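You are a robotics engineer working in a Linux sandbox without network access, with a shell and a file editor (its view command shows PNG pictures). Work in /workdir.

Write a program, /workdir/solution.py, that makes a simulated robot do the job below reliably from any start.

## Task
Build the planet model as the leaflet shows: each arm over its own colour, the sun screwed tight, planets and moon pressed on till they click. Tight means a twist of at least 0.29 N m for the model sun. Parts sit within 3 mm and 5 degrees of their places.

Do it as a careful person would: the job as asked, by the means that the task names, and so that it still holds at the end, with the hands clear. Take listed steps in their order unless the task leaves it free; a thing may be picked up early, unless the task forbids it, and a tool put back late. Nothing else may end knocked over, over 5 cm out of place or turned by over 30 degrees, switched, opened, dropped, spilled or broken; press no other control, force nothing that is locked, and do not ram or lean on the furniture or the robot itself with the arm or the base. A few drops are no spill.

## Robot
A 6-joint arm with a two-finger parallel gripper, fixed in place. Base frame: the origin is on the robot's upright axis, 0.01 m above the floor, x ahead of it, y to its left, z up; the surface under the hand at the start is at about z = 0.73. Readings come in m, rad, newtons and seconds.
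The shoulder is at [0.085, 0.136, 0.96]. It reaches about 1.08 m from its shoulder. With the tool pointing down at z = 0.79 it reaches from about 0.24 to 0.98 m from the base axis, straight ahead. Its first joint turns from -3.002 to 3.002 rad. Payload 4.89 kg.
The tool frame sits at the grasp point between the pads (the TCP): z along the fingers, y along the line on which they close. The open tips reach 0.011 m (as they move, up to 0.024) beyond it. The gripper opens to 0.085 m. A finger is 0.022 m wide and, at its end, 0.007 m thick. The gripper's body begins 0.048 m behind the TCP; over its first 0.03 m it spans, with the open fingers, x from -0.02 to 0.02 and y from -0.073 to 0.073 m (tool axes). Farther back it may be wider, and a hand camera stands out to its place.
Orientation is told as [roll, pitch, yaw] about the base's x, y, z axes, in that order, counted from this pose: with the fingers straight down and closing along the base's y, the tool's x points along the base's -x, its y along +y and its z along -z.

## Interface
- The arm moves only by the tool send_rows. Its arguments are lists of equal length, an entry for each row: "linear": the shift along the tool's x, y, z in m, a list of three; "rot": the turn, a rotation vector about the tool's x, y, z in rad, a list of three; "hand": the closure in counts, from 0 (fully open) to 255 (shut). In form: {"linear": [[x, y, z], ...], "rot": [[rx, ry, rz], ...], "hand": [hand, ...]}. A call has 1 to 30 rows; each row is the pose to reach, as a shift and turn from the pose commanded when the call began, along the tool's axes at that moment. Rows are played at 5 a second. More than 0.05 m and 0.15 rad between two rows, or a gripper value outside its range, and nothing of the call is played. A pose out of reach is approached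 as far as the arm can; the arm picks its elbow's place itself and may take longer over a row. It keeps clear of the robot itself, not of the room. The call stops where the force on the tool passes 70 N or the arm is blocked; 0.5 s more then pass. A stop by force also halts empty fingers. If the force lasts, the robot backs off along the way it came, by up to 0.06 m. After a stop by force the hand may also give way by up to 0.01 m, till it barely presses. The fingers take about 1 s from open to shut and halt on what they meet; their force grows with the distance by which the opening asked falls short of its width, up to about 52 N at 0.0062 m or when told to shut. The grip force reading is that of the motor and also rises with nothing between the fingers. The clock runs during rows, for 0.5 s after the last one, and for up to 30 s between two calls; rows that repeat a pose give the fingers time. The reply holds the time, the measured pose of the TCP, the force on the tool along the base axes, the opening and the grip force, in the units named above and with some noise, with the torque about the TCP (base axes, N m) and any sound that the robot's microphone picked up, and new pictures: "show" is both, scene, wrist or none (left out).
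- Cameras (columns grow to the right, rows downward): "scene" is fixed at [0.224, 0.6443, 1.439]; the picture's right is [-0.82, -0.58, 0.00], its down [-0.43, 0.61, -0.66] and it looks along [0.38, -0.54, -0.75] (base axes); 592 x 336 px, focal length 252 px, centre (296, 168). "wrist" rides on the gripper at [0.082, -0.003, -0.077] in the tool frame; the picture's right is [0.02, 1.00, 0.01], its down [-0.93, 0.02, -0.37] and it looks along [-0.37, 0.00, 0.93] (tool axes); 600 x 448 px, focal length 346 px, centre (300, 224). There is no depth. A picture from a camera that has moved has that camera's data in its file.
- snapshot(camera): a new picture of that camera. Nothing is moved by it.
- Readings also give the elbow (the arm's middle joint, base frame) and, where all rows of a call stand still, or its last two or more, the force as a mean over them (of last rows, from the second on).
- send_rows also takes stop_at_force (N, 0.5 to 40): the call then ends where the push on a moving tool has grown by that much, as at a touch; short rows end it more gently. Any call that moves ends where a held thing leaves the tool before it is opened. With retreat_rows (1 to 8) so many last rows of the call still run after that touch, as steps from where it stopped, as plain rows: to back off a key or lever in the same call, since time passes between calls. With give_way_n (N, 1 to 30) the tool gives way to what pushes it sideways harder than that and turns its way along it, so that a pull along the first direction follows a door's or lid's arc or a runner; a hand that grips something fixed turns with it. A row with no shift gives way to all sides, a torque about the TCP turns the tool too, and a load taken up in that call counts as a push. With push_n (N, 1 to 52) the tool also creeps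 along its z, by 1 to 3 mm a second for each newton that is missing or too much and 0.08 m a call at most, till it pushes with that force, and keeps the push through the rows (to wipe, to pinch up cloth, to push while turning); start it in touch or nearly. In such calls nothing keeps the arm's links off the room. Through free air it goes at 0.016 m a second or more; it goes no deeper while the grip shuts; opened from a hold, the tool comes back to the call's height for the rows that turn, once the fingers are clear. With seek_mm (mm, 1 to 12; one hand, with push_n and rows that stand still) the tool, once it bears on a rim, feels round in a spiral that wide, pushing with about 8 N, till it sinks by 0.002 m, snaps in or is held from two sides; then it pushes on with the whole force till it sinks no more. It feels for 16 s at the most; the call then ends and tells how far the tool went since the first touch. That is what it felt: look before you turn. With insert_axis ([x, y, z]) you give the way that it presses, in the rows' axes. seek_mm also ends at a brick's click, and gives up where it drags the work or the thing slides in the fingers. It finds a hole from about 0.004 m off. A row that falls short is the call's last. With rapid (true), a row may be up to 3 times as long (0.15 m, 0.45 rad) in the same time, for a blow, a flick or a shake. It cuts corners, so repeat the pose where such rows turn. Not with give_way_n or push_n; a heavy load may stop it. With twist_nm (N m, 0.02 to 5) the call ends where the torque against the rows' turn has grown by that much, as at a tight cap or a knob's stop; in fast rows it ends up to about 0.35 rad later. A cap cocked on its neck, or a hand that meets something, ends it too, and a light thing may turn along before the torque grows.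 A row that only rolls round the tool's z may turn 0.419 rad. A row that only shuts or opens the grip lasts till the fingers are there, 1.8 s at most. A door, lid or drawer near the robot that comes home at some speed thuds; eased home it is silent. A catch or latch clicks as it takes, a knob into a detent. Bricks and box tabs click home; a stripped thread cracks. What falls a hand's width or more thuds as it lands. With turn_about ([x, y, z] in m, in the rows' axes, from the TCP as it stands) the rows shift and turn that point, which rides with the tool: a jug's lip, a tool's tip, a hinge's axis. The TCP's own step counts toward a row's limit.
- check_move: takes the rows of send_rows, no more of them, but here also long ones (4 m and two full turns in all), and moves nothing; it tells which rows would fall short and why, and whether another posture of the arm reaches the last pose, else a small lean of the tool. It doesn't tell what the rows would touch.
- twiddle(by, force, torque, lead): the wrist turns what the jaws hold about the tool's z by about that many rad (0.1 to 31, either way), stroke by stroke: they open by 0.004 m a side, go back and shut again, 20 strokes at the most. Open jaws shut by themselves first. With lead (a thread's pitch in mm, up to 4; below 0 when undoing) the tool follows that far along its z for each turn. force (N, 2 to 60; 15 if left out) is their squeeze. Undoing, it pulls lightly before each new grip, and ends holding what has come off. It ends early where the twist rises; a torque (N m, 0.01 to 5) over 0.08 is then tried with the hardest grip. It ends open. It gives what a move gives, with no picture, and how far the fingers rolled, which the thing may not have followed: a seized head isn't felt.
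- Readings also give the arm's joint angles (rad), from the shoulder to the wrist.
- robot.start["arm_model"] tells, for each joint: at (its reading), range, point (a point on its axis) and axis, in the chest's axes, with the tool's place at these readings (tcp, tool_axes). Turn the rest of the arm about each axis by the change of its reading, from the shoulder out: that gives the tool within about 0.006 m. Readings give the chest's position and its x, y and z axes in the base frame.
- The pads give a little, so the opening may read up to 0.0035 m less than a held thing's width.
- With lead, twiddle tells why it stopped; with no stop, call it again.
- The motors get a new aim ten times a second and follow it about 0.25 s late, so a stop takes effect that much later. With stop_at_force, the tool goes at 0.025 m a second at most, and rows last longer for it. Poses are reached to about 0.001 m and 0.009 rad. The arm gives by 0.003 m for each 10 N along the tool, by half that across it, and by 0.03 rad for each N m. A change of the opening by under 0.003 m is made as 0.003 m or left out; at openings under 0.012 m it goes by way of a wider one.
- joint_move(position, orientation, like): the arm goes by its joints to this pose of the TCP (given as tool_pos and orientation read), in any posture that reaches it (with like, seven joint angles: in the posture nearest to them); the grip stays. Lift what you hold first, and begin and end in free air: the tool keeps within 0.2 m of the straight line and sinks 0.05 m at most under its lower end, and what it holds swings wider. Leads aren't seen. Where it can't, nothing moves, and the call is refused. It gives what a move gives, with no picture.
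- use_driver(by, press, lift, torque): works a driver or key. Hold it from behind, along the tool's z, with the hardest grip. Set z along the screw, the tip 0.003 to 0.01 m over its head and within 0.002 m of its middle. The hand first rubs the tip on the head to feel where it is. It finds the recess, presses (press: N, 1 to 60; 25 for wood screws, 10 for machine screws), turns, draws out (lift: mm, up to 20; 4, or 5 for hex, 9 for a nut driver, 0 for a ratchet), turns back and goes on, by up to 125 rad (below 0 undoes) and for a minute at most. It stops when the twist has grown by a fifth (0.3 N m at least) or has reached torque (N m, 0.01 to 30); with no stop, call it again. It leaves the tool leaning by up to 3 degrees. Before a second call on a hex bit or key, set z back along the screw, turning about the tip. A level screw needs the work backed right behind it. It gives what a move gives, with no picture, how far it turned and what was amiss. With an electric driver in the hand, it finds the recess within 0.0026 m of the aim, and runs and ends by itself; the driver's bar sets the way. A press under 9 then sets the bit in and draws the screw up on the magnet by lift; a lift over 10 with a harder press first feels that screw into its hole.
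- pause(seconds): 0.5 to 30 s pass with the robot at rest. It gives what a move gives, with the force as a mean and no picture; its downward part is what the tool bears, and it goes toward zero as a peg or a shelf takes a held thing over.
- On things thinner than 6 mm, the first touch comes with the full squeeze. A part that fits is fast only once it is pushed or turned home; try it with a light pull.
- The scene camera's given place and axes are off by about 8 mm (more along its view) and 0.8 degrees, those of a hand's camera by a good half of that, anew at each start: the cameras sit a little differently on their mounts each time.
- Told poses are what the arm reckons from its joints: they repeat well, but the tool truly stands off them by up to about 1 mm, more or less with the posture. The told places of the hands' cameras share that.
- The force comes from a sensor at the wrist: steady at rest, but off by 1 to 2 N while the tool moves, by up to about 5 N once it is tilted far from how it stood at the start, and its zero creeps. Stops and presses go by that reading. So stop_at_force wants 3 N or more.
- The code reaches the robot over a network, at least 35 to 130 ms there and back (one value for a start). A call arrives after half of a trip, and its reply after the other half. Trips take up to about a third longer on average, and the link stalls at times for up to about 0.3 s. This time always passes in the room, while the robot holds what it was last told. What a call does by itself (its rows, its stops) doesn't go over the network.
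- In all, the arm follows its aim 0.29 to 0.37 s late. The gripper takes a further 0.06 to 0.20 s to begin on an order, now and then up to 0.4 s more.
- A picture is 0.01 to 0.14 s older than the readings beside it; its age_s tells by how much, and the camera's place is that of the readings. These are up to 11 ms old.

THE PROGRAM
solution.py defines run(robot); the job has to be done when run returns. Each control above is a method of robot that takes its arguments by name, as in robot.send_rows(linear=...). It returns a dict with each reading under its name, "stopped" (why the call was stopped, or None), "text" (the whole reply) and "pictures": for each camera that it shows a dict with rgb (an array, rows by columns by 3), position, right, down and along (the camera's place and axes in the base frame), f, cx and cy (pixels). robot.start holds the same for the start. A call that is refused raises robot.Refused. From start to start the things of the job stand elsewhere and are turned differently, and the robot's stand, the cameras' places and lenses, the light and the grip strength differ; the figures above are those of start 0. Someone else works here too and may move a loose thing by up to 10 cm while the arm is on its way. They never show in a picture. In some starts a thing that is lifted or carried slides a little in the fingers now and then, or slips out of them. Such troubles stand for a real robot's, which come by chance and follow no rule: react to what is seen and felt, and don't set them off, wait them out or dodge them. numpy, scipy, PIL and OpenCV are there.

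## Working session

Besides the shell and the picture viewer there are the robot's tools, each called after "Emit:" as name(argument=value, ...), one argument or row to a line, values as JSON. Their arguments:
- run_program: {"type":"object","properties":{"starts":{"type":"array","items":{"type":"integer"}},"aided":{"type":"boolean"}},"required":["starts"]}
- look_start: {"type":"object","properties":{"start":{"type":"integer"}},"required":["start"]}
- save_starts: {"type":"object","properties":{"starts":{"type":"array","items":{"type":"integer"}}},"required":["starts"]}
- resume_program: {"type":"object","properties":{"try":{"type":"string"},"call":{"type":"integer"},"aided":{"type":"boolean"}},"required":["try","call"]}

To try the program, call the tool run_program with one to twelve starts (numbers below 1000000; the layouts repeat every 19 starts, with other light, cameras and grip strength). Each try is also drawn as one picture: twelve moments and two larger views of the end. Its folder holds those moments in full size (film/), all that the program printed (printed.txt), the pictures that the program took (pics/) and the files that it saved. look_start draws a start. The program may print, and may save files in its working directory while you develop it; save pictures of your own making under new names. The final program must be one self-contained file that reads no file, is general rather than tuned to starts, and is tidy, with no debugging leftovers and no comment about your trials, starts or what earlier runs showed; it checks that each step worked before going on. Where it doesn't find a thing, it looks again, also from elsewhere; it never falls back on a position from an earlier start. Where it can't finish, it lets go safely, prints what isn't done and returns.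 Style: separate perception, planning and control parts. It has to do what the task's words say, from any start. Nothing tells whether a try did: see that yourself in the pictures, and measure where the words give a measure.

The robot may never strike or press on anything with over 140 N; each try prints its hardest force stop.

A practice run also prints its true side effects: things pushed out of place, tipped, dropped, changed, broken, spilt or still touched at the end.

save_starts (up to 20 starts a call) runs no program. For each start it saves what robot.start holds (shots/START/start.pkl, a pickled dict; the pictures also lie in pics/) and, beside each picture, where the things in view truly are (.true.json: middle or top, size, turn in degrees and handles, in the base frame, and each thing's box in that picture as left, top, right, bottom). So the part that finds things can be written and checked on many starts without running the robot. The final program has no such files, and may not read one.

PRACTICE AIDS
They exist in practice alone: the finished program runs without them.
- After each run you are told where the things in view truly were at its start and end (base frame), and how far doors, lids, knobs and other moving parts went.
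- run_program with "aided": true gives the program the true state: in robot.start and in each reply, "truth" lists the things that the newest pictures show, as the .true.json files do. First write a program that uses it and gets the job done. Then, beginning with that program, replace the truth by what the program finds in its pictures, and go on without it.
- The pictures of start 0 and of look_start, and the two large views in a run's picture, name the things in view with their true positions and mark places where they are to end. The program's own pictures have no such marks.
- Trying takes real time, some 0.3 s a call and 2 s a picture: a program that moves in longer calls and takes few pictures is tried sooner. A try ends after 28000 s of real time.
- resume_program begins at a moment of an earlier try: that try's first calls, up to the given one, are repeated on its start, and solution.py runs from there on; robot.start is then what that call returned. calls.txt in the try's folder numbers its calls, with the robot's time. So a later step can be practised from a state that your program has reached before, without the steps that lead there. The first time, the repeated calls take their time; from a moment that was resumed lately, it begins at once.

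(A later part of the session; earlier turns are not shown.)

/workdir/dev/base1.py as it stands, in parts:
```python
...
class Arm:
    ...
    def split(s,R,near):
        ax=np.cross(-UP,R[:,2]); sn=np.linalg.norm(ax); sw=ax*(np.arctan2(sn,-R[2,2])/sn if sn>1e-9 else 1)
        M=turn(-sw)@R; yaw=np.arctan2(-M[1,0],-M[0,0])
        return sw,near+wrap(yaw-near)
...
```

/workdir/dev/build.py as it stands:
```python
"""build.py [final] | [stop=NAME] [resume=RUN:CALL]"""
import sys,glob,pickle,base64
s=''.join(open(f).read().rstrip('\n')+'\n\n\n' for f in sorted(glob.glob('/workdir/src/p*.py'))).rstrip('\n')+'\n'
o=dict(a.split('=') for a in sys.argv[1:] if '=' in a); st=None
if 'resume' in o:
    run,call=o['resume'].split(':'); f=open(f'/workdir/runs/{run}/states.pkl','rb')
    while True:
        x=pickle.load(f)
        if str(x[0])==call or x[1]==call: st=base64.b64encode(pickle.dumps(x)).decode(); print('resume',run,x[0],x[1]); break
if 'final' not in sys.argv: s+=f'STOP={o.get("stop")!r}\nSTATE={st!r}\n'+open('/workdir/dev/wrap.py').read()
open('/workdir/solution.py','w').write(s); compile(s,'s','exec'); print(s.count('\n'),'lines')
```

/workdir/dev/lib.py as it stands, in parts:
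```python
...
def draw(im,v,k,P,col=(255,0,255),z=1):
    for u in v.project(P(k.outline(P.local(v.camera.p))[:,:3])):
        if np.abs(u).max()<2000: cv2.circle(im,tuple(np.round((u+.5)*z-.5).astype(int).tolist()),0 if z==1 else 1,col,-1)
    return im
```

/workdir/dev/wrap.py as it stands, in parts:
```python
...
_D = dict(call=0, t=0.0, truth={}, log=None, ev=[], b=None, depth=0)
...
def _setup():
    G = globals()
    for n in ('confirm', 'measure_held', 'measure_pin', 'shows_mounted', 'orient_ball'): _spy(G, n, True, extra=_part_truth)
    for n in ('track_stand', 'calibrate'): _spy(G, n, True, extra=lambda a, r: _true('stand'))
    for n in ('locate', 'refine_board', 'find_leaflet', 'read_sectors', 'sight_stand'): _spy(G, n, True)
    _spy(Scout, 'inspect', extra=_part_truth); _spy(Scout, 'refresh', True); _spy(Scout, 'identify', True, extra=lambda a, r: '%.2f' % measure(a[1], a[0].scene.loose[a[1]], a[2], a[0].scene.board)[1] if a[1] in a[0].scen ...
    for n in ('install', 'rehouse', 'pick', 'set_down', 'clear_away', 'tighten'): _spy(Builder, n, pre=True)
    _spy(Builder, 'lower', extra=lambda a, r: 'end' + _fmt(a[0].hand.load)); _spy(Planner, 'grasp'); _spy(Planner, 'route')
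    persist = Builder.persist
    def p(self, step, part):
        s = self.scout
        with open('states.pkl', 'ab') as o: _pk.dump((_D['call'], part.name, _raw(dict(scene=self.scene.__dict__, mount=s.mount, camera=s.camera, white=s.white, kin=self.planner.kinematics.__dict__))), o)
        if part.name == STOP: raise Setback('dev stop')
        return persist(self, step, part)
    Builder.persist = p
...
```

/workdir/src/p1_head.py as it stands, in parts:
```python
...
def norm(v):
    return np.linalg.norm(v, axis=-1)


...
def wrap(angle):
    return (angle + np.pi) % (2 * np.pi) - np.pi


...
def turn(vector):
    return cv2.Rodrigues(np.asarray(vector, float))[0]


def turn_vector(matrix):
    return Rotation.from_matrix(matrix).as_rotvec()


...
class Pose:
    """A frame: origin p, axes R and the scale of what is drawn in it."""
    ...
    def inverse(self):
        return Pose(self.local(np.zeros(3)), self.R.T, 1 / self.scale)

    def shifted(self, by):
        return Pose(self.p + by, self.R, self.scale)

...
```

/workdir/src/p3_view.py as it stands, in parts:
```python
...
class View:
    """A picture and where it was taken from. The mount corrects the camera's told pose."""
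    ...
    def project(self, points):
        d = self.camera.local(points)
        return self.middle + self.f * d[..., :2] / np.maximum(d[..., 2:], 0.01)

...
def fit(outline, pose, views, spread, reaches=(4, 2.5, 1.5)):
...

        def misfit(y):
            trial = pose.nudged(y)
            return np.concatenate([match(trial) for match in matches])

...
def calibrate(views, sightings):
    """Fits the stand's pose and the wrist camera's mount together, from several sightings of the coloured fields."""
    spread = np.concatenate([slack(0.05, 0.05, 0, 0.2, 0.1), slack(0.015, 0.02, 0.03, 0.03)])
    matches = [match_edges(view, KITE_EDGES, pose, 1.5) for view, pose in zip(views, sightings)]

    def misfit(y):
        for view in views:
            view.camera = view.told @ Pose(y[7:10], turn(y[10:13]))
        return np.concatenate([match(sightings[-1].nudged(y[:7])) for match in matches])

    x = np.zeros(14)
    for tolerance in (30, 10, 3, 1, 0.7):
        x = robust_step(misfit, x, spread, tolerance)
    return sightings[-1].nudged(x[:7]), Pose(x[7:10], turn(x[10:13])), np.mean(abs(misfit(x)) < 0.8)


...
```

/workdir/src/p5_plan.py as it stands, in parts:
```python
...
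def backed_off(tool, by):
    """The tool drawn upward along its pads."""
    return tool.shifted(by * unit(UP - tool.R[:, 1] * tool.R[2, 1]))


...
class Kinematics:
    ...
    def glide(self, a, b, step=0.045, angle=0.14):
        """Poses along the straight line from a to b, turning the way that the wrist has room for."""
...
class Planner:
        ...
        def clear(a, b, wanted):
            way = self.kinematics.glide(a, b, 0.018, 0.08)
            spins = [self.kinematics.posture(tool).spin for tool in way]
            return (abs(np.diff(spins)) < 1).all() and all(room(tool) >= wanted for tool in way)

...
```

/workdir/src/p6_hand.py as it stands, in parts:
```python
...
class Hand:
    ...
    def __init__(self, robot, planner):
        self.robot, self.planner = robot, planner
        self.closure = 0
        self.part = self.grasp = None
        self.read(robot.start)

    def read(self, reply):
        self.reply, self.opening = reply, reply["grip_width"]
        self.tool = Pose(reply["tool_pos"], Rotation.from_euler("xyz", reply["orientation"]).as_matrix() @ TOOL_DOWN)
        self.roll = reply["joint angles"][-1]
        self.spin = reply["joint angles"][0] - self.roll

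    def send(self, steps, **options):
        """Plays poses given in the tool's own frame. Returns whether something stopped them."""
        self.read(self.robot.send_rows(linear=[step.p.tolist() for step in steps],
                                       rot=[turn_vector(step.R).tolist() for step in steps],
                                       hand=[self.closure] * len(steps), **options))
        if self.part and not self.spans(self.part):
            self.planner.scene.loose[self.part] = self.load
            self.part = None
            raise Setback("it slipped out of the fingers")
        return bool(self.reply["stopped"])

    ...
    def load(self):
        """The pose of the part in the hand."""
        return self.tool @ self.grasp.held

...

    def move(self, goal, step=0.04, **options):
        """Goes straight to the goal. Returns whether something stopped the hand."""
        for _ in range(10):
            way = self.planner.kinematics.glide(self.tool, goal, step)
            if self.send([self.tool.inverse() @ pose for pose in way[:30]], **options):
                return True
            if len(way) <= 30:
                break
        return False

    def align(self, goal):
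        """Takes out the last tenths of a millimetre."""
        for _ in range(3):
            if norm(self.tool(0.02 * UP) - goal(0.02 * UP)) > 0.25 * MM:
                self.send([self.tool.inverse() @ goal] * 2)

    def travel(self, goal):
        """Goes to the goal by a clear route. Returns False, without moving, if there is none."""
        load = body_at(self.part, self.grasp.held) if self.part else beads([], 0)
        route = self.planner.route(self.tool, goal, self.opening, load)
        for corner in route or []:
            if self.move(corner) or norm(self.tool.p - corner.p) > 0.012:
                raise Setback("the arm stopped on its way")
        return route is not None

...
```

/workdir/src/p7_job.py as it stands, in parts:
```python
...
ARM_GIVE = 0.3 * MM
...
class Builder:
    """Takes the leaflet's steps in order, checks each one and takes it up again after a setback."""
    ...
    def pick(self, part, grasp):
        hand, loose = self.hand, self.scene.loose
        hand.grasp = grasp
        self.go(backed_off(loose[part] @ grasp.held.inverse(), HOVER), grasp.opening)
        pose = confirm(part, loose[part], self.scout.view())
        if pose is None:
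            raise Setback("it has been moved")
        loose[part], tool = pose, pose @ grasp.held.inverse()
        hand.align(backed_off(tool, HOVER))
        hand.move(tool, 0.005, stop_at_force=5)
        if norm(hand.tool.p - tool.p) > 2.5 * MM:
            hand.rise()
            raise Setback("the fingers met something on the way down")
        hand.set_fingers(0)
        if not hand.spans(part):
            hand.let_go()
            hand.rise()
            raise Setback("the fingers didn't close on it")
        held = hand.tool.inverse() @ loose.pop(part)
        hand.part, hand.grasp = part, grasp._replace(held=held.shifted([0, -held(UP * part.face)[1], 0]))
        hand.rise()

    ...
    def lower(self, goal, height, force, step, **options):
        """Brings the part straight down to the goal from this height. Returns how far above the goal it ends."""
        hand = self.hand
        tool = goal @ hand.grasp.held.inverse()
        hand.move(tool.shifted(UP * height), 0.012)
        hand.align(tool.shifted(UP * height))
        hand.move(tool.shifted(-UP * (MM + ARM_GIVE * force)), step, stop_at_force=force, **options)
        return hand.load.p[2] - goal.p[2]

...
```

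```bash
cd /workdir; ls runs/018_start5/pics | head -5; python - <<'E'
import re
def sub(f,a,b,n=1):
    s=open(f).read(); assert a in s,(f,a); open(f,'w').write(s.replace(a,b))
H='src/p6_hand.py'; J='src/p7_job.py'
sub(H,"""        self.read(robot.start)
""","""        self.read(robot.start)
        self.aim = self.tool
""")
sub(H,'''"""Plays poses given in the tool's own frame. Returns whether something stopped them."""''','''"""Plays poses given in the frame of the commanded pose, the aim. Returns whether something stopped them."""''')
sub(H,"""        if self.part and not self.spans""","""        self.aim = self.aim @ steps[-1]
        if norm(self.aim.p - self.tool.p) > MM:
            self.aim.p = self.tool.p
        if norm(turn_vector(self.aim.R.T @ self.tool.R)) > 0.01:
            self.aim.R = self.tool.R
        if self.part and not self.spans""")
sub(H,"glide(self.tool, goal, step)","glide(self.aim, goal, step)")
sub(H,"[self.tool.inverse() @ pose for pose in way[:30]]","[self.aim.inverse() @ pose for pose in way[:30]]")
s=open(H).read(); s=s[:s.index("    def align")]+s[s.index("    def travel"):]; open(H,'w').write(s)
sub(H,"def move(self, goal, step=0.04,","def move(self, goal, step=0.045,")
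sub(J,"        hand.align(backed_off(tool, HOVER))\n","")
sub(J,"        hand.align(tool.shifted(UP * height))\n","")
sub(J,"tool.shifted(-UP * (MM + ARM_GIVE * force))","tool.shifted(-UP * 2 * MM)")
sub('src/p3_view.py',"""    def misfit(y):
        for view in views:
            view.camera""","""    guess = Pose(sightings[0].p, turn(UP * sightings[0].yaw), sightings[0].scale)

    def misfit(y):
        for view in views:
            view.camera""")
sub('src/p3_view.py',"zip(views, sightings)]\n\n    guess","zip(views, sightings)]\n    guess")
sub('src/p3_view.py',"sightings[-1].nudged","guess.nudged")
sub('dev/wrap.py',"    persist = Builder.persist\n","""    vi = View.__init__
    def v(self, picture, mount=HERE, hidden=()):
        vi(self, picture, mount, hidden); self.call = _D['call']; self.hid = hidden
    View.__init__ = v
    persist = Builder.persist
""")
E
cat > dev/ed.py <<'E'
import glob
def F(n): return glob.glob(f'/workdir/src/p{n}*.py')[0] if isinstance(n,int) else n
def sub(f,a,b):
    f=F(f); s=open(f).read(); assert a in s,(f,a); open(f,'w').write(s.replace(a,b))
def between(f,a,b,new):
    f=F(f); s=open(f).read(); i=s.index(a); j=s.index(b,i+1) if b else len(s); open(f,'w').write(s[:i]+new+s[j:])
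E
cat >> dev/lib.py <<'E'
def part(n): return [p for p in PARTS if p.name==n][0]
_VC={}
def pic(run,call,hid=(),cam=None,white=None,told=None,f=None):
    key=(run,call)
    if key not in _VC:
        if len(_VC)>150: _VC.clear()
        rgb=cv2.imread(glob.glob(f'{run}/pics/{call:03d}_wrist.*g')[0])[:,:,::-1].copy(); T=Pose(*told[1:])
        c=dict(rgb=rgb,f=f,cx=rgb.shape[1]/2,cy=rgb.shape[0]/2,position=T.p,right=T.R[:,0],down=T.R[:,1],along=T.R[:,2])
        v=View(c,T.inverse()@Pose(*cam[1:]),hid); v.c=c; v.call=call; _VC[key]=v
    v=_VC[key]; v.camera=Pose(*cam[1:]); v.white=white
    return v
def cook(x,run):
    if not isinstance(x,tuple): return x
    if x[0]=='Pose': return Pose(*x[1:])
    if x[0]=='Part': return part(x[1])
    if x[0]=='View': return pic(run,*x[1:])
    if x[0]=='dict': return {cook(k,run):cook(v,run) for k,v in x[1]}
    return [cook(v,run) for v in x[1]]
def events(run,*names,call=None,who=None):
    f=open(run+'/events.pkl','rb')
    while True:
        try: n,c,a,r,T=pickle.load(f)
        except EOFError: return
        if n in names and call in (None,c) and (who is None or any(isinstance(x,tuple) and x[0]=='Part' and x[1] in who for x in a[1])): yield n,c,cook(a,run),cook(r,run),T
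def R(p): return sorted(glob.glob('/workdir/runs/'+p),key=lambda r:(r.split('_start')[0],int(r.split('start')[1])))
def tru(T,k,s=1):
    for (n,size),(c,t) in T.items():
        n=n.split()[-1]
        if n==k.name.lower() or (n=='arm' and isinstance(k,Arm) and abs((k.pins[0,0]+.0192)*s-size)<.005): return t
def crop(v,p,half=50,z=3,marks=()):
    im=cv2.resize(v.c['rgb'][:,:,::-1],None,fx=z,fy=z,interpolation=cv2.INTER_CUBIC)
    for (k,P),col in zip(marks,[(255,0,255),(0,255,0),(0,0,255)]*9):
        if P is not None: draw(im,v,k,P,col,z)
    u=np.clip(v.project(p),0,v.image.shape[1::-1]).astype(int); h=half*z
    return cv2.copyMakeBorder(im,h,h,h,h,0)[u[1]*z:u[1]*z+2*h,u[0]*z:u[0]*z+2*h].copy()
E
python dev/build.py
```

```text
000_scene.json
000_scene.png
000_wrist.json
000_wrist.png
004_wrist.json
1709 lines
```

Emit:
run_program(
  starts=[0,1,2,3,4,5,8,9,14,15],
  aided=true,
)

```text
start 0: the program ran to its end; ended at 228 s after 97 calls; force stops 0; side effects: none; picture: runs/020_start0/film.png
truly, at the start (base frame, m): planet stand middle [0.684, 0.265, 0.814], turned -140.0 degrees; planet arm middle [0.754, 0.571, 0.753], turned 88.0 degrees; planet arm middle [0.868, 0.542, 0.753], turned -83.0 degrees; planet arm middle [0.797, 0.581, 0.753], turned 97.0 degrees; planet arm middle [0.676, 0.568, 0.753], turned 105.0 degrees; planet arm middle [0.617, 0.588, 0.753], turned 74.0 degrees; planet arm middle [0.639, 0.046, 0.753], turned -174.0 degrees; planet arm middle [0.562, 0.674, 0.753], turned 1.0 degrees; planet arm middle [0.515, 0.206, 0.744], turned 113.0 degrees; brass sleeve middle [0.542, 0.273, 0.748], turned -33.0 degrees; planet neptune middle [0.838, -0.039, 0.76], turned -90.0 degrees; planet uranus middle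 [0.829, -0.132, 0.753], turned 93.0 degrees; planet saturn middle [0.675, -0.074, 0.755], turned 154.0 degrees; planet jupiter middle [0.558, 0.083, 0.758], turned -77.0 degrees; planet mars middle [0.665, -0.136, 0.748], turned -13.0 degrees; planet earth middle [0.9, 0.095, 0.742], turned -103.0 degrees
truly, at the end (base frame, m): planet stand middle [0.684, 0.265, 0.814], turned -140.0 degrees; planet arm middle [0.772, 0.257, 0.774], turned -5.0 degrees; planet arm middle [0.677, 0.187, 0.79], turned -95.0 degrees; planet arm middle [0.797, 0.581, 0.753], turned 97.0 degrees; planet arm middle [0.676, 0.568, 0.753], turned 105.0 degrees; planet arm middle [0.617, 0.588, 0.753], turned 74.0 degrees; planet arm middle [0.639, 0.046, 0.753], turned -174.0 degrees; planet arm middle [0.562, 0.674, 0.753], turned 1.0 degrees; planet arm middle [0.515, 0.206, 0.744], turned 113.0 degrees; brass sleeve middle [0.542, 0.273, 0.748], turned -33.0 degrees; planet neptune middle [0.838, -0.039, 0.76], turned -90.0 degrees; planet uranus middle [0.829, -0.132, 0.753], turned 93.0 degrees; planet saturn middle [0.675, -0.074, 0.755], turned 154.0 degrees; planet jupiter middle [0.558, 0.083, 0.758], turned -77.0 degrees; planet mars middle [0.665, -0.136, 0.748], turned -13.0 degrees; planet earth middle [0.9, 0.095, 0.742], turned -103.0 degrees
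95 Stopped: row 1 steps farther than a row can; nothing moved
^^^^^^^^^^
  File "solution.py", line 1603, in run
    builder.withdraw()
    ~~~~~~~~~~~~~~~~^^
  File "solution.py", line 1594, in withdraw
    hand.travel(Pose(0.55 * heading(bearing(hand.tool.p)) + UP * (BOARD_LEVEL + 0.33), tool_axes(hand.spin)))
    ~~~~~~~~~~~^^^^^^^^^^^^^^^^^^^^^^^^^^^^^^^^^^^^^^^^^^^^^^^^^^^^^^^^^^^^^^^^^^^^^^^^^^^^^^^^^^^^^^^^^^^^^^
  File "solution.py", line 1161, in travel
    raise Setback("the arm stopped on its way")
<run_path>.Setback: the arm stopped on its way

start 1: the program ran to its end; ended at 219 s after 94 calls; force stops 0; side effects: none; picture: runs/020_start1/film.png
truly, at the start (base frame, m): planet stand middle [0.639, -0.289, 0.811], turned 32.0 degrees; planet arm middle [0.981, -0.255, 0.754], turned 61.0 degrees; planet arm middle [0.905, -0.169, 0.754], turned 54.0 degrees; planet arm middle [0.945, -0.188, 0.754], turned 54.0 degrees; planet arm middle [0.811, -0.125, 0.754], turned -162.0 degrees; planet arm middle [0.859, 0.016, 0.754], turned 81.0 degrees; planet arm middle [0.413, -0.428, 0.754], turned -134.0 degrees; planet arm middle [0.794, -0.079, 0.754], turned 1.0 degrees; planet arm middle [0.537, -0.387, 0.754], turned -125.0 degrees; brass sleeve middle [0.824, -0.231, 0.748], turned -13.0 degrees; planet neptune middle [0.388, -0.691, 0.744], turned -76.0 degrees; planet uranus middle [0.453, -0.547, 0.753], turned -29.0 degrees; planet saturn middle [0.339, -0.65, 0.747], turned 63.0 degrees; planet jupiter middle [0.594, -0.445, 0.758], turned -24.0 degrees; planet mars middle [0.383, -0.577, 0.749], turned -33.0 degrees; planet earth middle [0.708, -0.529, 0.751], turned 0.0 degrees
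truly, at the end (base frame, m): planet stand middle [0.639, -0.289, 0.811], turned 32.0 degrees; planet arm middle [0.557, -0.273, 0.776], turned 169.0 degrees; planet arm middle [0.655, -0.217, 0.785], turned 77.0 degrees; planet arm middle [0.673, -0.344, 0.822], turned -58.0 degrees; planet arm middle [0.811, -0.125, 0.754], turned -162.0 degrees; planet arm middle [0.859, 0.016, 0.754], turned 81.0 degrees; planet arm middle [0.413, -0.428, 0.754], turned -134.0 degrees; planet arm middle [0.794, -0.079, 0.754], turned 1.0 degrees; planet arm middle [0.537, -0.387, 0.754], turned -125.0 degrees; brass sleeve middle [0.824, -0.231, 0.748], turned -13.0 degrees; planet neptune middle [0.388, -0.691, 0.744], turned -76.0 degrees; planet uranus middle [0.453, -0.547, 0.753], turned -29.0 degrees; planet saturn middle [0.339, -0.65, 0.747], turned 63.0 degrees; planet jupiter middle [0.594, -0.445, 0.758], turned -24.0 degrees; planet mars middle [0.383, -0.577, 0.749], turned -33.0 degrees; planet earth middle [0.708, -0.529, 0.751], turned 0.0 degrees
92 brown arm: the arm stopped on its way
92 Stopped: row 1 steps farther than a row can; nothing moved
           hand=[self.closure] * len(steps), **options))
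                                   ^^^^^^^^^^^^^^^^^^^^^^^^^^^^^^^^^^^^^^^^^^^^
  File "solution.py", line 1685, in send_rows
    r = s.r.send_rows(**k); _D['call'] += 1; _D['t'] = r['time']
           ~~~~~~~~~~~~^^
Refused: row 1 steps farther than a row can; nothing moved

start 2: the program ran to its end; ended at 221 s after 96 calls; force stops 0; side effects: none; picture: runs/020_start2/film.png
truly, at the start (base frame, m): planet stand middle [0.664, 0.255, 0.818], turned -83.0 degrees; planet arm middle [0.811, 0.525, 0.76], turned 87.0 degrees; planet arm middle [0.704, 0.539, 0.76], turned 84.0 degrees; planet arm middle [0.74, 0.535, 0.76], turned 90.0 degrees; planet arm middle [0.639, 0.527, 0.76], turned 85.0 degrees; planet arm middle [0.565, 0.593, 0.76], turned -96.0 degrees; planet arm middle [0.69, 0.092, 0.76], turned -109.0 degrees; planet arm middle [0.493, 0.564, 0.759], turned -4.0 degrees; planet arm middle [0.467, 0.026, 0.752], turned -124.0 degrees; brass sleeve middle [0.668, 0.365, 0.755], turned -109.0 degrees; planet neptune middle [0.743, -0.088, 0.759], turned 178.0 degrees; planet uranus middle [0.583, -0.049, 0.76], turned -41.0 degrees; planet saturn middle [0.634, -0.22, 0.754], turned 111.0 degrees; planet jupiter middle [0.476, 0.181, 0.757], turned 155.0 degrees; planet mars middle [0.538, -0.213, 0.748], turned -33.0 degrees; planet earth middle [0.839, -0.203, 0.749], turned -78.0 degrees
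truly, at the end (base frame, m): planet stand middle [0.664, 0.255, 0.818], turned -83.0 degrees; planet arm middle [0.716, 0.321, 0.783], turned 52.0 degrees; planet arm middle [0.723, 0.21, 0.829], turned -38.0 degrees; planet arm middle [0.74, 0.535, 0.76], turned 90.0 degrees; planet arm middle [0.639, 0.527, 0.76], turned 85.0 degrees; planet arm middle [0.565, 0.593, 0.76], turned -96.0 degrees; planet arm middle [0.69, 0.092, 0.76], turned -109.0 degrees; planet arm middle [0.493, 0.564, 0.759], turned -4.0 degrees; planet arm middle [0.467, 0.026, 0.752], turned -124.0 degrees; brass sleeve middle [0.684, 0.389, 0.755], turned -108.0 degrees; planet neptune middle [0.743, -0.088, 0.759], turned 178.0 degrees; planet uranus middle [0.583, -0.049, 0.76], turned -41.0 degrees; planet saturn middle [0.634, -0.22, 0.754], turned 111.0 degrees; planet jupiter middle [0.476, 0.181, 0.757], turned 155.0 degrees; planet mars middle [0.538, -0.213, 0.748], turned -33.0 degrees; planet earth middle [0.839, -0.203, 0.749], turned -78.0 degrees
93 brown arm: the arm stopped on its way
94 brown arm: the arm stopped on its way
94 Stopped: row 1 steps farther than a row can; nothing moved
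           hand=[self.closure] * len(steps), **options))
                                   ^^^^^^^^^^^^^^^^^^^^^^^^^^^^^^^^^^^^^^^^^^^^
  File "solution.py", line 1685, in send_rows
    r = s.r.send_rows(**k); _D['call'] += 1; _D['t'] = r['time']
           ~~~~~~~~~~~~^^
Refused: row 1 steps farther than a row can; nothing moved

start 3: the program ran to its end; ended at 420 s after 191 calls; force stops 0; side effects: none; picture: runs/020_start3/film.png
truly, at the start (base frame, m): planet stand middle [0.604, 0.197, 0.82], turned 144.0 degrees; planet arm middle [0.796, 0.544, 0.759], turned 97.0 degrees; planet arm middle [0.676, 0.546, 0.759], turned -83.0 degrees; planet arm middle [0.749, 0.525, 0.759], turned -71.0 degrees; planet arm middle [0.624, 0.549, 0.759], turned -80.0 degrees; planet arm middle [0.581, 0.514, 0.759], turned 96.0 degrees; planet arm middle [0.581, -0.068, 0.759], turned 1.0 degrees; planet arm middle [0.475, 0.557, 0.756], turned 128.0 degrees; planet arm middle [0.735, 0.041, 0.759], turned -65.0 degrees; brass sleeve middle [0.6, 0.401, 0.753], turned 113.0 degrees; planet neptune middle [0.886, -0.198, 0.758], turned -109.0 degrees; planet uranus middle [0.715, -0.218, 0.758], turned 4.0 degrees; planet saturn middle [0.721, -0.122, 0.761], turned -157.0 degrees; planet jupiter middle [0.582, 0.048, 0.764], turned -126.0 degrees; planet mars middle [0.651, -0.125, 0.754], turned -87.0 degrees; planet venus middle [0.844, -0.056, 0.756], turned 176.0 degrees
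truly, at the end (base frame, m): planet stand middle [0.604, 0.197, 0.82], turned 144.0 degrees; planet arm middle [0.618, 0.11, 0.783], turned -81.0 degrees; planet arm middle [0.526, 0.184, 0.795], turned -171.0 degrees; planet arm middle [0.643, 0.251, 0.81], turned 54.0 degrees; planet arm middle [0.571, 0.151, 0.818], turned -126.0 degrees; planet arm middle [0.641, 0.17, 0.83], turned -36.0 degrees; planet arm middle [0.581, -0.068, 0.759], turned 1.0 degrees; planet arm middle [0.475, 0.557, 0.755], turned 128.0 degrees; planet arm middle [0.735, 0.041, 0.759], turned -65.0 degrees; brass sleeve middle [0.6, 0.401, 0.753], turned 113.0 degrees; planet uranus middle [0.715, -0.218, 0.758], turned 4.0 degrees; planet saturn middle [0.721, -0.122, 0.761], turned -157.0 degrees; planet jupiter middle [0.582, 0.048, 0.764], turned -126.0 degrees; planet mars middle [0.651, -0.125, 0.754], turned -87.0 degrees; planet venus middle [0.844, -0.056, 0.756], turned 176.0 degrees; planet mercury middle [0.629, -0.185, 0.754], turned 48.0 degrees
96 teal arm: the arm stopped on its way
97 teal arm: the arm stopped on its way
186 green arm: the arm stopped on its way
189 green arm: the arm stopped on its way
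189 Stopped: row 1 steps farther than a row can; nothing moved
           hand=[self.closure] * len(steps), **options))
                                   ^^^^^^^^^^^^^^^^^^^^^^^^^^^^^^^^^^^^^^^^^^^^
  File "solution.py", line 1685, in send_rows
    r = s.r.send_rows(**k); _D['call'] += 1; _D['t'] = r['time']
           ~~~~~~~~~~~~^^
Refused: row 1 steps farther than a row can; nothing moved

start 4: the program ran to its end; ended at 239 s after 101 calls; force stops 0; side effects: none; picture: runs/020_start4/film.png
truly, at the start (base frame, m): planet stand middle [0.657, -0.242, 0.824], turned -148.0 degrees; planet arm middle [0.965, -0.096, 0.762], turned 47.0 degrees; planet arm middle [1.049, -0.126, 0.762], turned 59.0 degrees; planet arm middle [1.011, -0.111, 0.762], turned 49.0 degrees; planet arm middle [0.937, -0.046, 0.762], turned 47.0 degrees; planet arm middle [0.902, 0.051, 0.762], turned 152.0 degrees; planet arm middle [0.502, -0.439, 0.762], turned -97.0 degrees; planet arm middle [0.837, 0.025, 0.762], turned -174.0 degrees; planet arm middle [0.483, -0.325, 0.762], turned -166.0 degrees; brass sleeve middle [0.834, -0.115, 0.757], turned -43.0 degrees; planet uranus middle [0.36, -0.662, 0.752], turned 133.0 degrees; planet saturn middle [0.541, -0.587, 0.764], turned -32.0 degrees; planet jupiter middle [0.629, -0.433, 0.767], turned 8.0 degrees; model moon middle [0.877, -0.362, 0.756], turned 26.0 degrees; model sun middle [0.494, -0.63, 0.771], turned -25.0 degrees
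truly, at the end (base frame, m): planet stand middle [0.657, -0.242, 0.824], turned -148.0 degrees; planet arm middle [0.744, -0.262, 0.839], turned -13.0 degrees; planet arm middle [1.049, -0.126, 0.762], turned 59.0 degrees; planet arm middle [1.011, -0.111, 0.762], turned 49.0 degrees; planet arm middle [0.937, -0.046, 0.762], turned 47.0 degrees; planet arm middle [0.902, 0.051, 0.762], turned 152.0 degrees; planet arm middle [0.502, -0.439, 0.762], turned -97.0 degrees; planet arm middle [0.837, 0.025, 0.762], turned -174.0 degrees; planet arm middle [0.483, -0.325, 0.762], turned -166.0 degrees; brass sleeve middle [0.834, -0.115, 0.757], turned -43.0 degrees; planet neptune middle [0.636, -0.581, 0.761], turned -110.0 degrees; planet uranus middle [0.36, -0.662, 0.752], turned 133.0 degrees; planet saturn middle [0.541, -0.587, 0.764], turned -32.0 degrees; planet jupiter middle [0.629, -0.433, 0.767], turned 8.0 degrees; planet earth middle [0.741, -0.467, 0.76], turned 45.0 degrees; model sun middle [0.494, -0.63, 0.771], turned -25.0 degrees
99 Stopped: row 1 steps farther than a row can; nothing moved
^^^^^^^^^^
  File "solution.py", line 1603, in run
    builder.withdraw()
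    ~~~~~~~~~~~~~~~~^^
  File "solution.py", line 1594, in withdraw
    hand.travel(Pose(0.55 * heading(bearing(hand.tool.p)) + UP * (BOARD_LEVEL + 0.33), tool_axes(hand.spin)))
    ~~~~~~~~~~~^^^^^^^^^^^^^^^^^^^^^^^^^^^^^^^^^^^^^^^^^^^^^^^^^^^^^^^^^^^^^^^^^^^^^^^^^^^^^^^^^^^^^^^^^^^^^^
  File "solution.py", line 1161, in travel
    raise Setback("the arm stopped on its way")
<run_path>.Setback: the arm stopped on its way

start 5: the program ran to its end; ended at 232 s after 100 calls; force stops 0; side effects: pl uranus arm is still touched; picture: runs/020_start5/film.png
truly, at the start (base frame, m): planet stand middle [0.721, 0.19, 0.831], turned -86.0 degrees; planet arm middle [0.951, 0.483, 0.768], turned 16.0 degrees; planet arm middle [0.76, 0.478, 0.771], turned 92.0 degrees; planet arm middle [0.814, 0.44, 0.771], turned -91.0 degrees; planet arm middle [0.723, 0.466, 0.771], turned 86.0 degrees; planet arm middle [0.661, 0.504, 0.771], turned -121.0 degrees; planet arm middle [0.671, -0.002, 0.771], turned -78.0 degrees; planet arm middle [0.573, 0.485, 0.77], turned 62.0 degrees; planet arm middle [0.589, 0.095, 0.771], turned -50.0 degrees; brass sleeve middle [0.726, 0.335, 0.765], turned -19.0 degrees; planet neptune middle [0.621, -0.167, 0.769], turned -8.0 degrees; planet uranus middle [0.82, -0.235, 0.77], turned 124.0 degrees; planet saturn middle [0.793, -0.132, 0.772], turned 78.0 degrees; planet jupiter middle [0.602, 0.182, 0.775], turned 132.0 degrees; planet mars middle [0.737, -0.26, 0.766], turned -120.0 degrees; planet venus middle [0.65, -0.132, 0.767], turned -16.0 degrees
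truly, at the end (base frame, m): planet stand middle [0.721, 0.19, 0.831], turned -86.0 degrees; planet arm middle [0.777, 0.257, 0.847], turned 49.0 degrees; planet arm middle [0.814, 0.177, 0.852], turned 62.0 degrees; planet arm middle [0.814, 0.44, 0.771], turned -91.0 degrees; planet arm middle [0.723, 0.466, 0.771], turned 86.0 degrees; planet arm middle [0.661, 0.504, 0.771], turned -121.0 degrees; planet arm middle [0.671, -0.002, 0.771], turned -78.0 degrees; planet arm middle [0.573, 0.485, 0.77], turned 62.0 degrees; planet arm middle [0.589, 0.095, 0.771], turned -50.0 degrees; brass sleeve middle [0.726, 0.335, 0.765], turned -19.0 degrees; planet saturn middle [0.793, -0.132, 0.772], turned 78.0 degrees; planet jupiter middle [0.633, 0.299, 0.775], turned 133.0 degrees; planet earth middle [0.903, 0.084, 0.759], turned -160.0 degrees; model sun middle [0.671, -0.258, 0.779], turned -175.0 degrees; planet kit board middle [0.713, 0.157, 0.758], turned -96.0 degrees; packing board middle [0.763, 0.151, 0.595], turned -96.0 degrees
62 blue arm: it has been moved
96 teal arm: the arm stopped on its way
97 teal arm: the arm stopped on its way
98 teal arm: the arm stopped on its way
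98 Stopped: row 1 steps farther than a row can; nothing moved
           hand=[self.closure] * len(steps), **options))
                                   ^^^^^^^^^^^^^^^^^^^^^^^^^^^^^^^^^^^^^^^^^^^^
  File "solution.py", line 1685, in send_rows
    r = s.r.send_rows(**k); _D['call'] += 1; _D['t'] = r['time']
           ~~~~~~~~~~~~^^
Refused: row 1 steps farther than a row can; nothing moved

start 8: the program ran to its end; ended at 222 s after 98 calls; force stops 0; side effects: pl neptune arm is still touched; picture: runs/020_start8/film.png
truly, at the start (base frame, m): planet stand middle [0.633, 0.088, 0.831], turned 98.0 degrees; planet arm middle [0.801, 0.338, 0.771], turned 89.0 degrees; planet arm middle [0.705, 0.41, 0.771], turned 88.0 degrees; planet arm middle [0.757, 0.427, 0.771], turned -105.0 degrees; planet arm middle [0.666, 0.422, 0.771], turned 79.0 degrees; planet arm middle [0.589, 0.39, 0.771], turned 79.0 degrees; planet arm middle [0.56, -0.137, 0.771], turned 109.0 degrees; planet arm middle [0.547, 0.448, 0.771], turned 111.0 degrees; planet arm middle [0.631, -0.091, 0.771], turned -158.0 degrees; brass sleeve middle [0.523, 0.221, 0.766], turned 126.0 degrees; planet uranus middle [0.498, -0.186, 0.771], turned 133.0 degrees; planet saturn middle [0.765, -0.289, 0.772], turned 5.0 degrees; planet jupiter middle [0.579, -0.052, 0.776], turned 177.0 degrees; planet mars middle [0.659, -0.194, 0.767], turned 106.0 degrees; planet earth middle [0.835, -0.114, 0.76], turned 101.0 degrees; planet venus middle [0.698, -0.277, 0.768], turned -66.0 degrees
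truly, at the end (base frame, m): planet stand middle [0.633, 0.088, 0.831], turned 98.0 degrees; planet arm middle [0.8, 0.338, 0.869], turned 89.0 degrees; planet arm middle [0.705, 0.41, 0.771], turned 88.0 degrees; planet arm middle [0.757, 0.427, 0.771], turned -105.0 degrees; planet arm middle [0.666, 0.422, 0.771], turned 79.0 degrees; planet arm middle [0.589, 0.39, 0.771], turned 79.0 degrees; planet arm middle [0.56, -0.137, 0.771], turned 109.0 degrees; planet arm middle [0.547, 0.448, 0.771], turned 111.0 degrees; planet arm middle [0.631, -0.091, 0.771], turned -158.0 degrees; brass sleeve middle [0.523, 0.221, 0.766], turned 126.0 degrees; planet uranus middle [0.498, -0.186, 0.771], turned 133.0 degrees; planet saturn middle [0.765, -0.289, 0.772], turned 5.0 degrees; planet jupiter middle [0.579, -0.052, 0.776], turned 177.0 degrees; model sun middle [0.549, -0.287, 0.78], turned 171.0 degrees; planet leaflet middle [1.024, 0.178, 0.881], turned -97.0 degrees; planet kit board middle [0.663, 0.099, 0.759], turned -92.0 degrees
96 Stopped: row 1 steps farther than a row can; nothing moved
           hand=[self.closure] * len(steps), **options))
                                   ^^^^^^^^^^^^^^^^^^^^^^^^^^^^^^^^^^^^^^^^^^^^
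  File "solution.py", line 1685, in send_rows
    r = s.r.send_rows(**k); _D['call'] += 1; _D['t'] = r['time']
           ~~~~~~~~~~~~^^
Refused: row 1 steps farther than a row can; nothing moved

start 9: the program ran to its end; ended at 233 s after 97 calls; force stops 0; side effects: none; picture: runs/020_start9/film.png
truly, at the start (base frame, m): planet stand middle [0.669, 0.156, 0.815], turned -118.0 degrees; planet arm middle [0.863, 0.484, 0.756], turned 102.0 degrees; planet arm middle [0.773, 0.497, 0.756], turned 79.0 degrees; planet arm middle [0.824, 0.501, 0.756], turned 94.0 degrees; planet arm middle [0.71, 0.495, 0.756], turned 100.0 degrees; planet arm middle [0.588, 0.592, 0.756], turned -141.0 degrees; planet arm middle [0.661, -0.035, 0.756], turned -66.0 degrees; planet arm middle [0.63, 0.482, 0.756], turned -3.0 degrees; planet arm middle [0.601, -0.062, 0.756], turned 126.0 degrees; brass sleeve middle [0.688, 0.343, 0.75], turned -71.0 degrees; planet neptune middle [0.814, -0.115, 0.753], turned -66.0 degrees; planet uranus middle [0.653, -0.222, 0.755], turned -28.0 degrees; planet saturn middle [0.834, -0.232, 0.749], turned -167.0 degrees; planet jupiter middle [0.738, 0.008, 0.76], turned -148.0 degrees; planet mars middle [0.773, -0.088, 0.751], turned -50.0 degrees; planet venus middle [0.716, -0.246, 0.744], turned 39.0 degrees
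truly, at the end (base frame, m): planet stand middle [0.669, 0.156, 0.815], turned -118.0 degrees; planet arm middle [0.751, 0.182, 0.8], turned 17.0 degrees; planet arm middle [0.773, 0.497, 0.756], turned 79.0 degrees; planet arm middle [0.824, 0.501, 0.756], turned 94.0 degrees; planet arm middle [0.71, 0.495, 0.756], turned 100.0 degrees; planet arm middle [0.588, 0.592, 0.756], turned -141.0 degrees; planet arm middle [0.661, -0.035, 0.756], turned -66.0 degrees; planet arm middle [0.63, 0.482, 0.756], turned -3.0 degrees; planet arm middle [0.601, -0.062, 0.756], turned 126.0 degrees; brass sleeve middle [0.688, 0.343, 0.75], turned -71.0 degrees; planet neptune middle [0.814, -0.115, 0.753], turned -66.0 degrees; planet uranus middle [0.653, -0.222, 0.755], turned -28.0 degrees; planet saturn middle [0.834, -0.232, 0.749], turned -167.0 degrees; planet jupiter middle [0.777, 0.018, 0.76], turned -148.0 degrees; planet mars middle [0.773, -0.088, 0.751], turned -50.0 degrees; planet venus middle [0.716, -0.246, 0.744], turned 39.0 degrees
94 blue arm: the arm stopped on its way
95 Stopped: row 1 steps farther than a row can; nothing moved
           hand=[self.closure] * len(steps), **options))
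                                   ^^^^^^^^^^^^^^^^^^^^^^^^^^^^^^^^^^^^^^^^^^^^
  File "solution.py", line 1685, in send_rows
    r = s.r.send_rows(**k); _D['call'] += 1; _D['t'] = r['time']
           ~~~~~~~~~~~~^^
Refused: row 1 steps farther than a row can; nothing moved

start 14: the program ran to its end; ended at 237 s after 100 calls; force stops 0; side effects: none; picture: runs/020_start14/film.png
truly, at the start (base frame, m): planet stand middle [0.444, -0.417, 0.825], turned -164.0 degrees; planet arm middle [0.878, -0.422, 0.764], turned -136.0 degrees; planet arm middle [0.883, -0.339, 0.764], turned 31.0 degrees; planet arm middle [0.83, -0.314, 0.764], turned -155.0 degrees; planet arm middle [0.82, -0.245, 0.764], turned 35.0 degrees; planet arm middle [0.75, -0.21, 0.764], turned 58.0 degrees; planet arm middle [0.338, -0.553, 0.764], turned -135.0 degrees; planet arm middle [0.708, -0.165, 0.764], turned -112.0 degrees; planet arm middle [0.301, -0.494, 0.764], turned -119.0 degrees; brass sleeve middle [0.587, -0.307, 0.759], turned 55.0 degrees; planet neptune middle [0.396, -0.752, 0.763], turned -137.0 degrees; planet uranus middle [0.285, -0.882, 0.753], turned 56.0 degrees; planet saturn middle [0.22, -0.743, 0.758], turned 72.0 degrees; planet jupiter middle [0.367, -0.632, 0.769], turned 2.0 degrees; planet mars middle [0.322, -0.774, 0.76], turned 84.0 degrees; planet earth middle [0.728, -0.624, 0.752], turned -151.0 degrees
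truly, at the end (base frame, m): planet stand middle [0.444, -0.417, 0.825], turned -164.0 degrees; planet arm middle [0.521, -0.46, 0.785], turned -29.0 degrees; planet arm middle [0.406, -0.486, 0.843], turned -119.0 degrees; planet arm middle [0.83, -0.314, 0.764], turned -155.0 degrees; planet arm middle [0.82, -0.245, 0.764], turned 35.0 degrees; planet arm middle [0.75, -0.21, 0.764], turned 58.0 degrees; planet arm middle [0.505, -0.563, 0.764], turned -135.0 degrees; planet arm middle [0.708, -0.165, 0.764], turned -112.0 degrees; planet arm middle [0.301, -0.494, 0.764], turned -119.0 degrees; brass sleeve middle [0.587, -0.307, 0.759], turned 55.0 degrees; planet neptune middle [0.396, -0.752, 0.763], turned -137.0 degrees; planet uranus middle [0.285, -0.882, 0.753], turned 56.0 degrees; planet saturn middle [0.22, -0.743, 0.758], turned 72.0 degrees; planet jupiter middle [0.367, -0.632, 0.769], turned 2.0 degrees; planet mars middle [0.322, -0.774, 0.76], turned 84.0 degrees; planet earth middle [0.728, -0.624, 0.752], turned -151.0 degrees
91 brown arm: the arm stopped on its way
98 Stopped: row 1 steps farther than a row can; nothing moved
           hand=[self.closure] * len(steps), **options))
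                                   ^^^^^^^^^^^^^^^^^^^^^^^^^^^^^^^^^^^^^^^^^^^^
  File "solution.py", line 1685, in send_rows
    r = s.r.send_rows(**k); _D['call'] += 1; _D['t'] = r['time']
           ~~~~~~~~~~~~^^
Refused: row 1 steps farther than a row can; nothing moved

start 15: the program ran to its end; ended at 563 s after 277 calls; force stops 0; side effects: none; picture: runs/020_start15/film.png
truly, at the start (base frame, m): planet stand middle [0.614, 0.224, 0.817], turned 45.0 degrees; planet arm middle [0.823, 0.534, 0.757], turned -88.0 degrees; planet arm middle [0.728, 0.526, 0.757], turned 89.0 degrees; planet arm middle [0.778, 0.544, 0.757], turned 82.0 degrees; planet arm middle [0.671, 0.556, 0.757], turned -100.0 degrees; planet arm middle [0.556, 0.515, 0.757], turned 27.0 degrees; planet arm middle [0.607, -0.012, 0.757], turned 6.0 degrees; planet arm middle [0.546, 0.607, 0.757], turned 1.0 degrees; planet arm middle [0.494, -0.006, 0.749], turned 116.0 degrees; brass sleeve middle [0.568, 0.446, 0.752], turned -149.0 degrees; planet neptune middle [0.697, -0.27, 0.746], turned -9.0 degrees; planet uranus middle [0.792, -0.137, 0.757], turned -95.0 degrees; planet saturn middle [0.748, -0.071, 0.767], turned 84.0 degrees; planet jupiter middle [0.709, 0.032, 0.762], turned -153.0 degrees; planet mars middle [0.813, -0.027, 0.752], turned 148.0 degrees; planet earth middle [0.884, -0.177, 0.745], turned -88.0 degrees
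truly, at the end (base frame, m): planet stand middle [0.614, 0.224, 0.817], turned 45.0 degrees; planet arm middle [0.527, 0.224, 0.777], turned -180.0 degrees; planet arm middle [0.69, 0.225, 0.831], turned 0.0 degrees; planet arm middle [0.778, 0.544, 0.757], turned 82.0 degrees; planet arm middle [0.671, 0.556, 0.757], turned -100.0 degrees; planet arm middle [0.556, 0.515, 0.757], turned 27.0 degrees; planet arm middle [0.607, -0.012, 0.757], turned 6.0 degrees; planet arm middle [0.546, 0.607, 0.757], turned 1.0 degrees; planet arm middle [0.494, -0.006, 0.749], turned 116.0 degrees; brass sleeve middle [0.568, 0.446, 0.752], turned -149.0 degrees; planet neptune middle [0.697, -0.27, 0.746], turned -9.0 degrees; planet uranus middle [0.792, -0.137, 0.757], turned -95.0 degrees; planet saturn middle [0.748, -0.071, 0.767], turned 84.0 degrees; planet jupiter middle [0.709, 0.032, 0.762], turned -153.0 degrees; planet earth middle [0.884, -0.177, 0.745], turned -88.0 degrees; planet venus middle [0.642, -0.103, 0.754], turned 79.0 degrees
72 teal arm: it doesn't go down the post
111 teal arm: it doesn't show in its place
155 teal arm: it is nowhere to be seen
200 teal arm: it is nowhere to be seen
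232 teal arm: the arm stopped on its way
276 teal arm: it is nowhere to be seen
277 Not fitted: teal arm, brown arm, orange arm, red arm, green arm, yellow arm, grey arm, sleeve, sun, Jupiter, Saturn, Uranus, Neptune, moon, Mercury, Venus, Earth, Mars.
```

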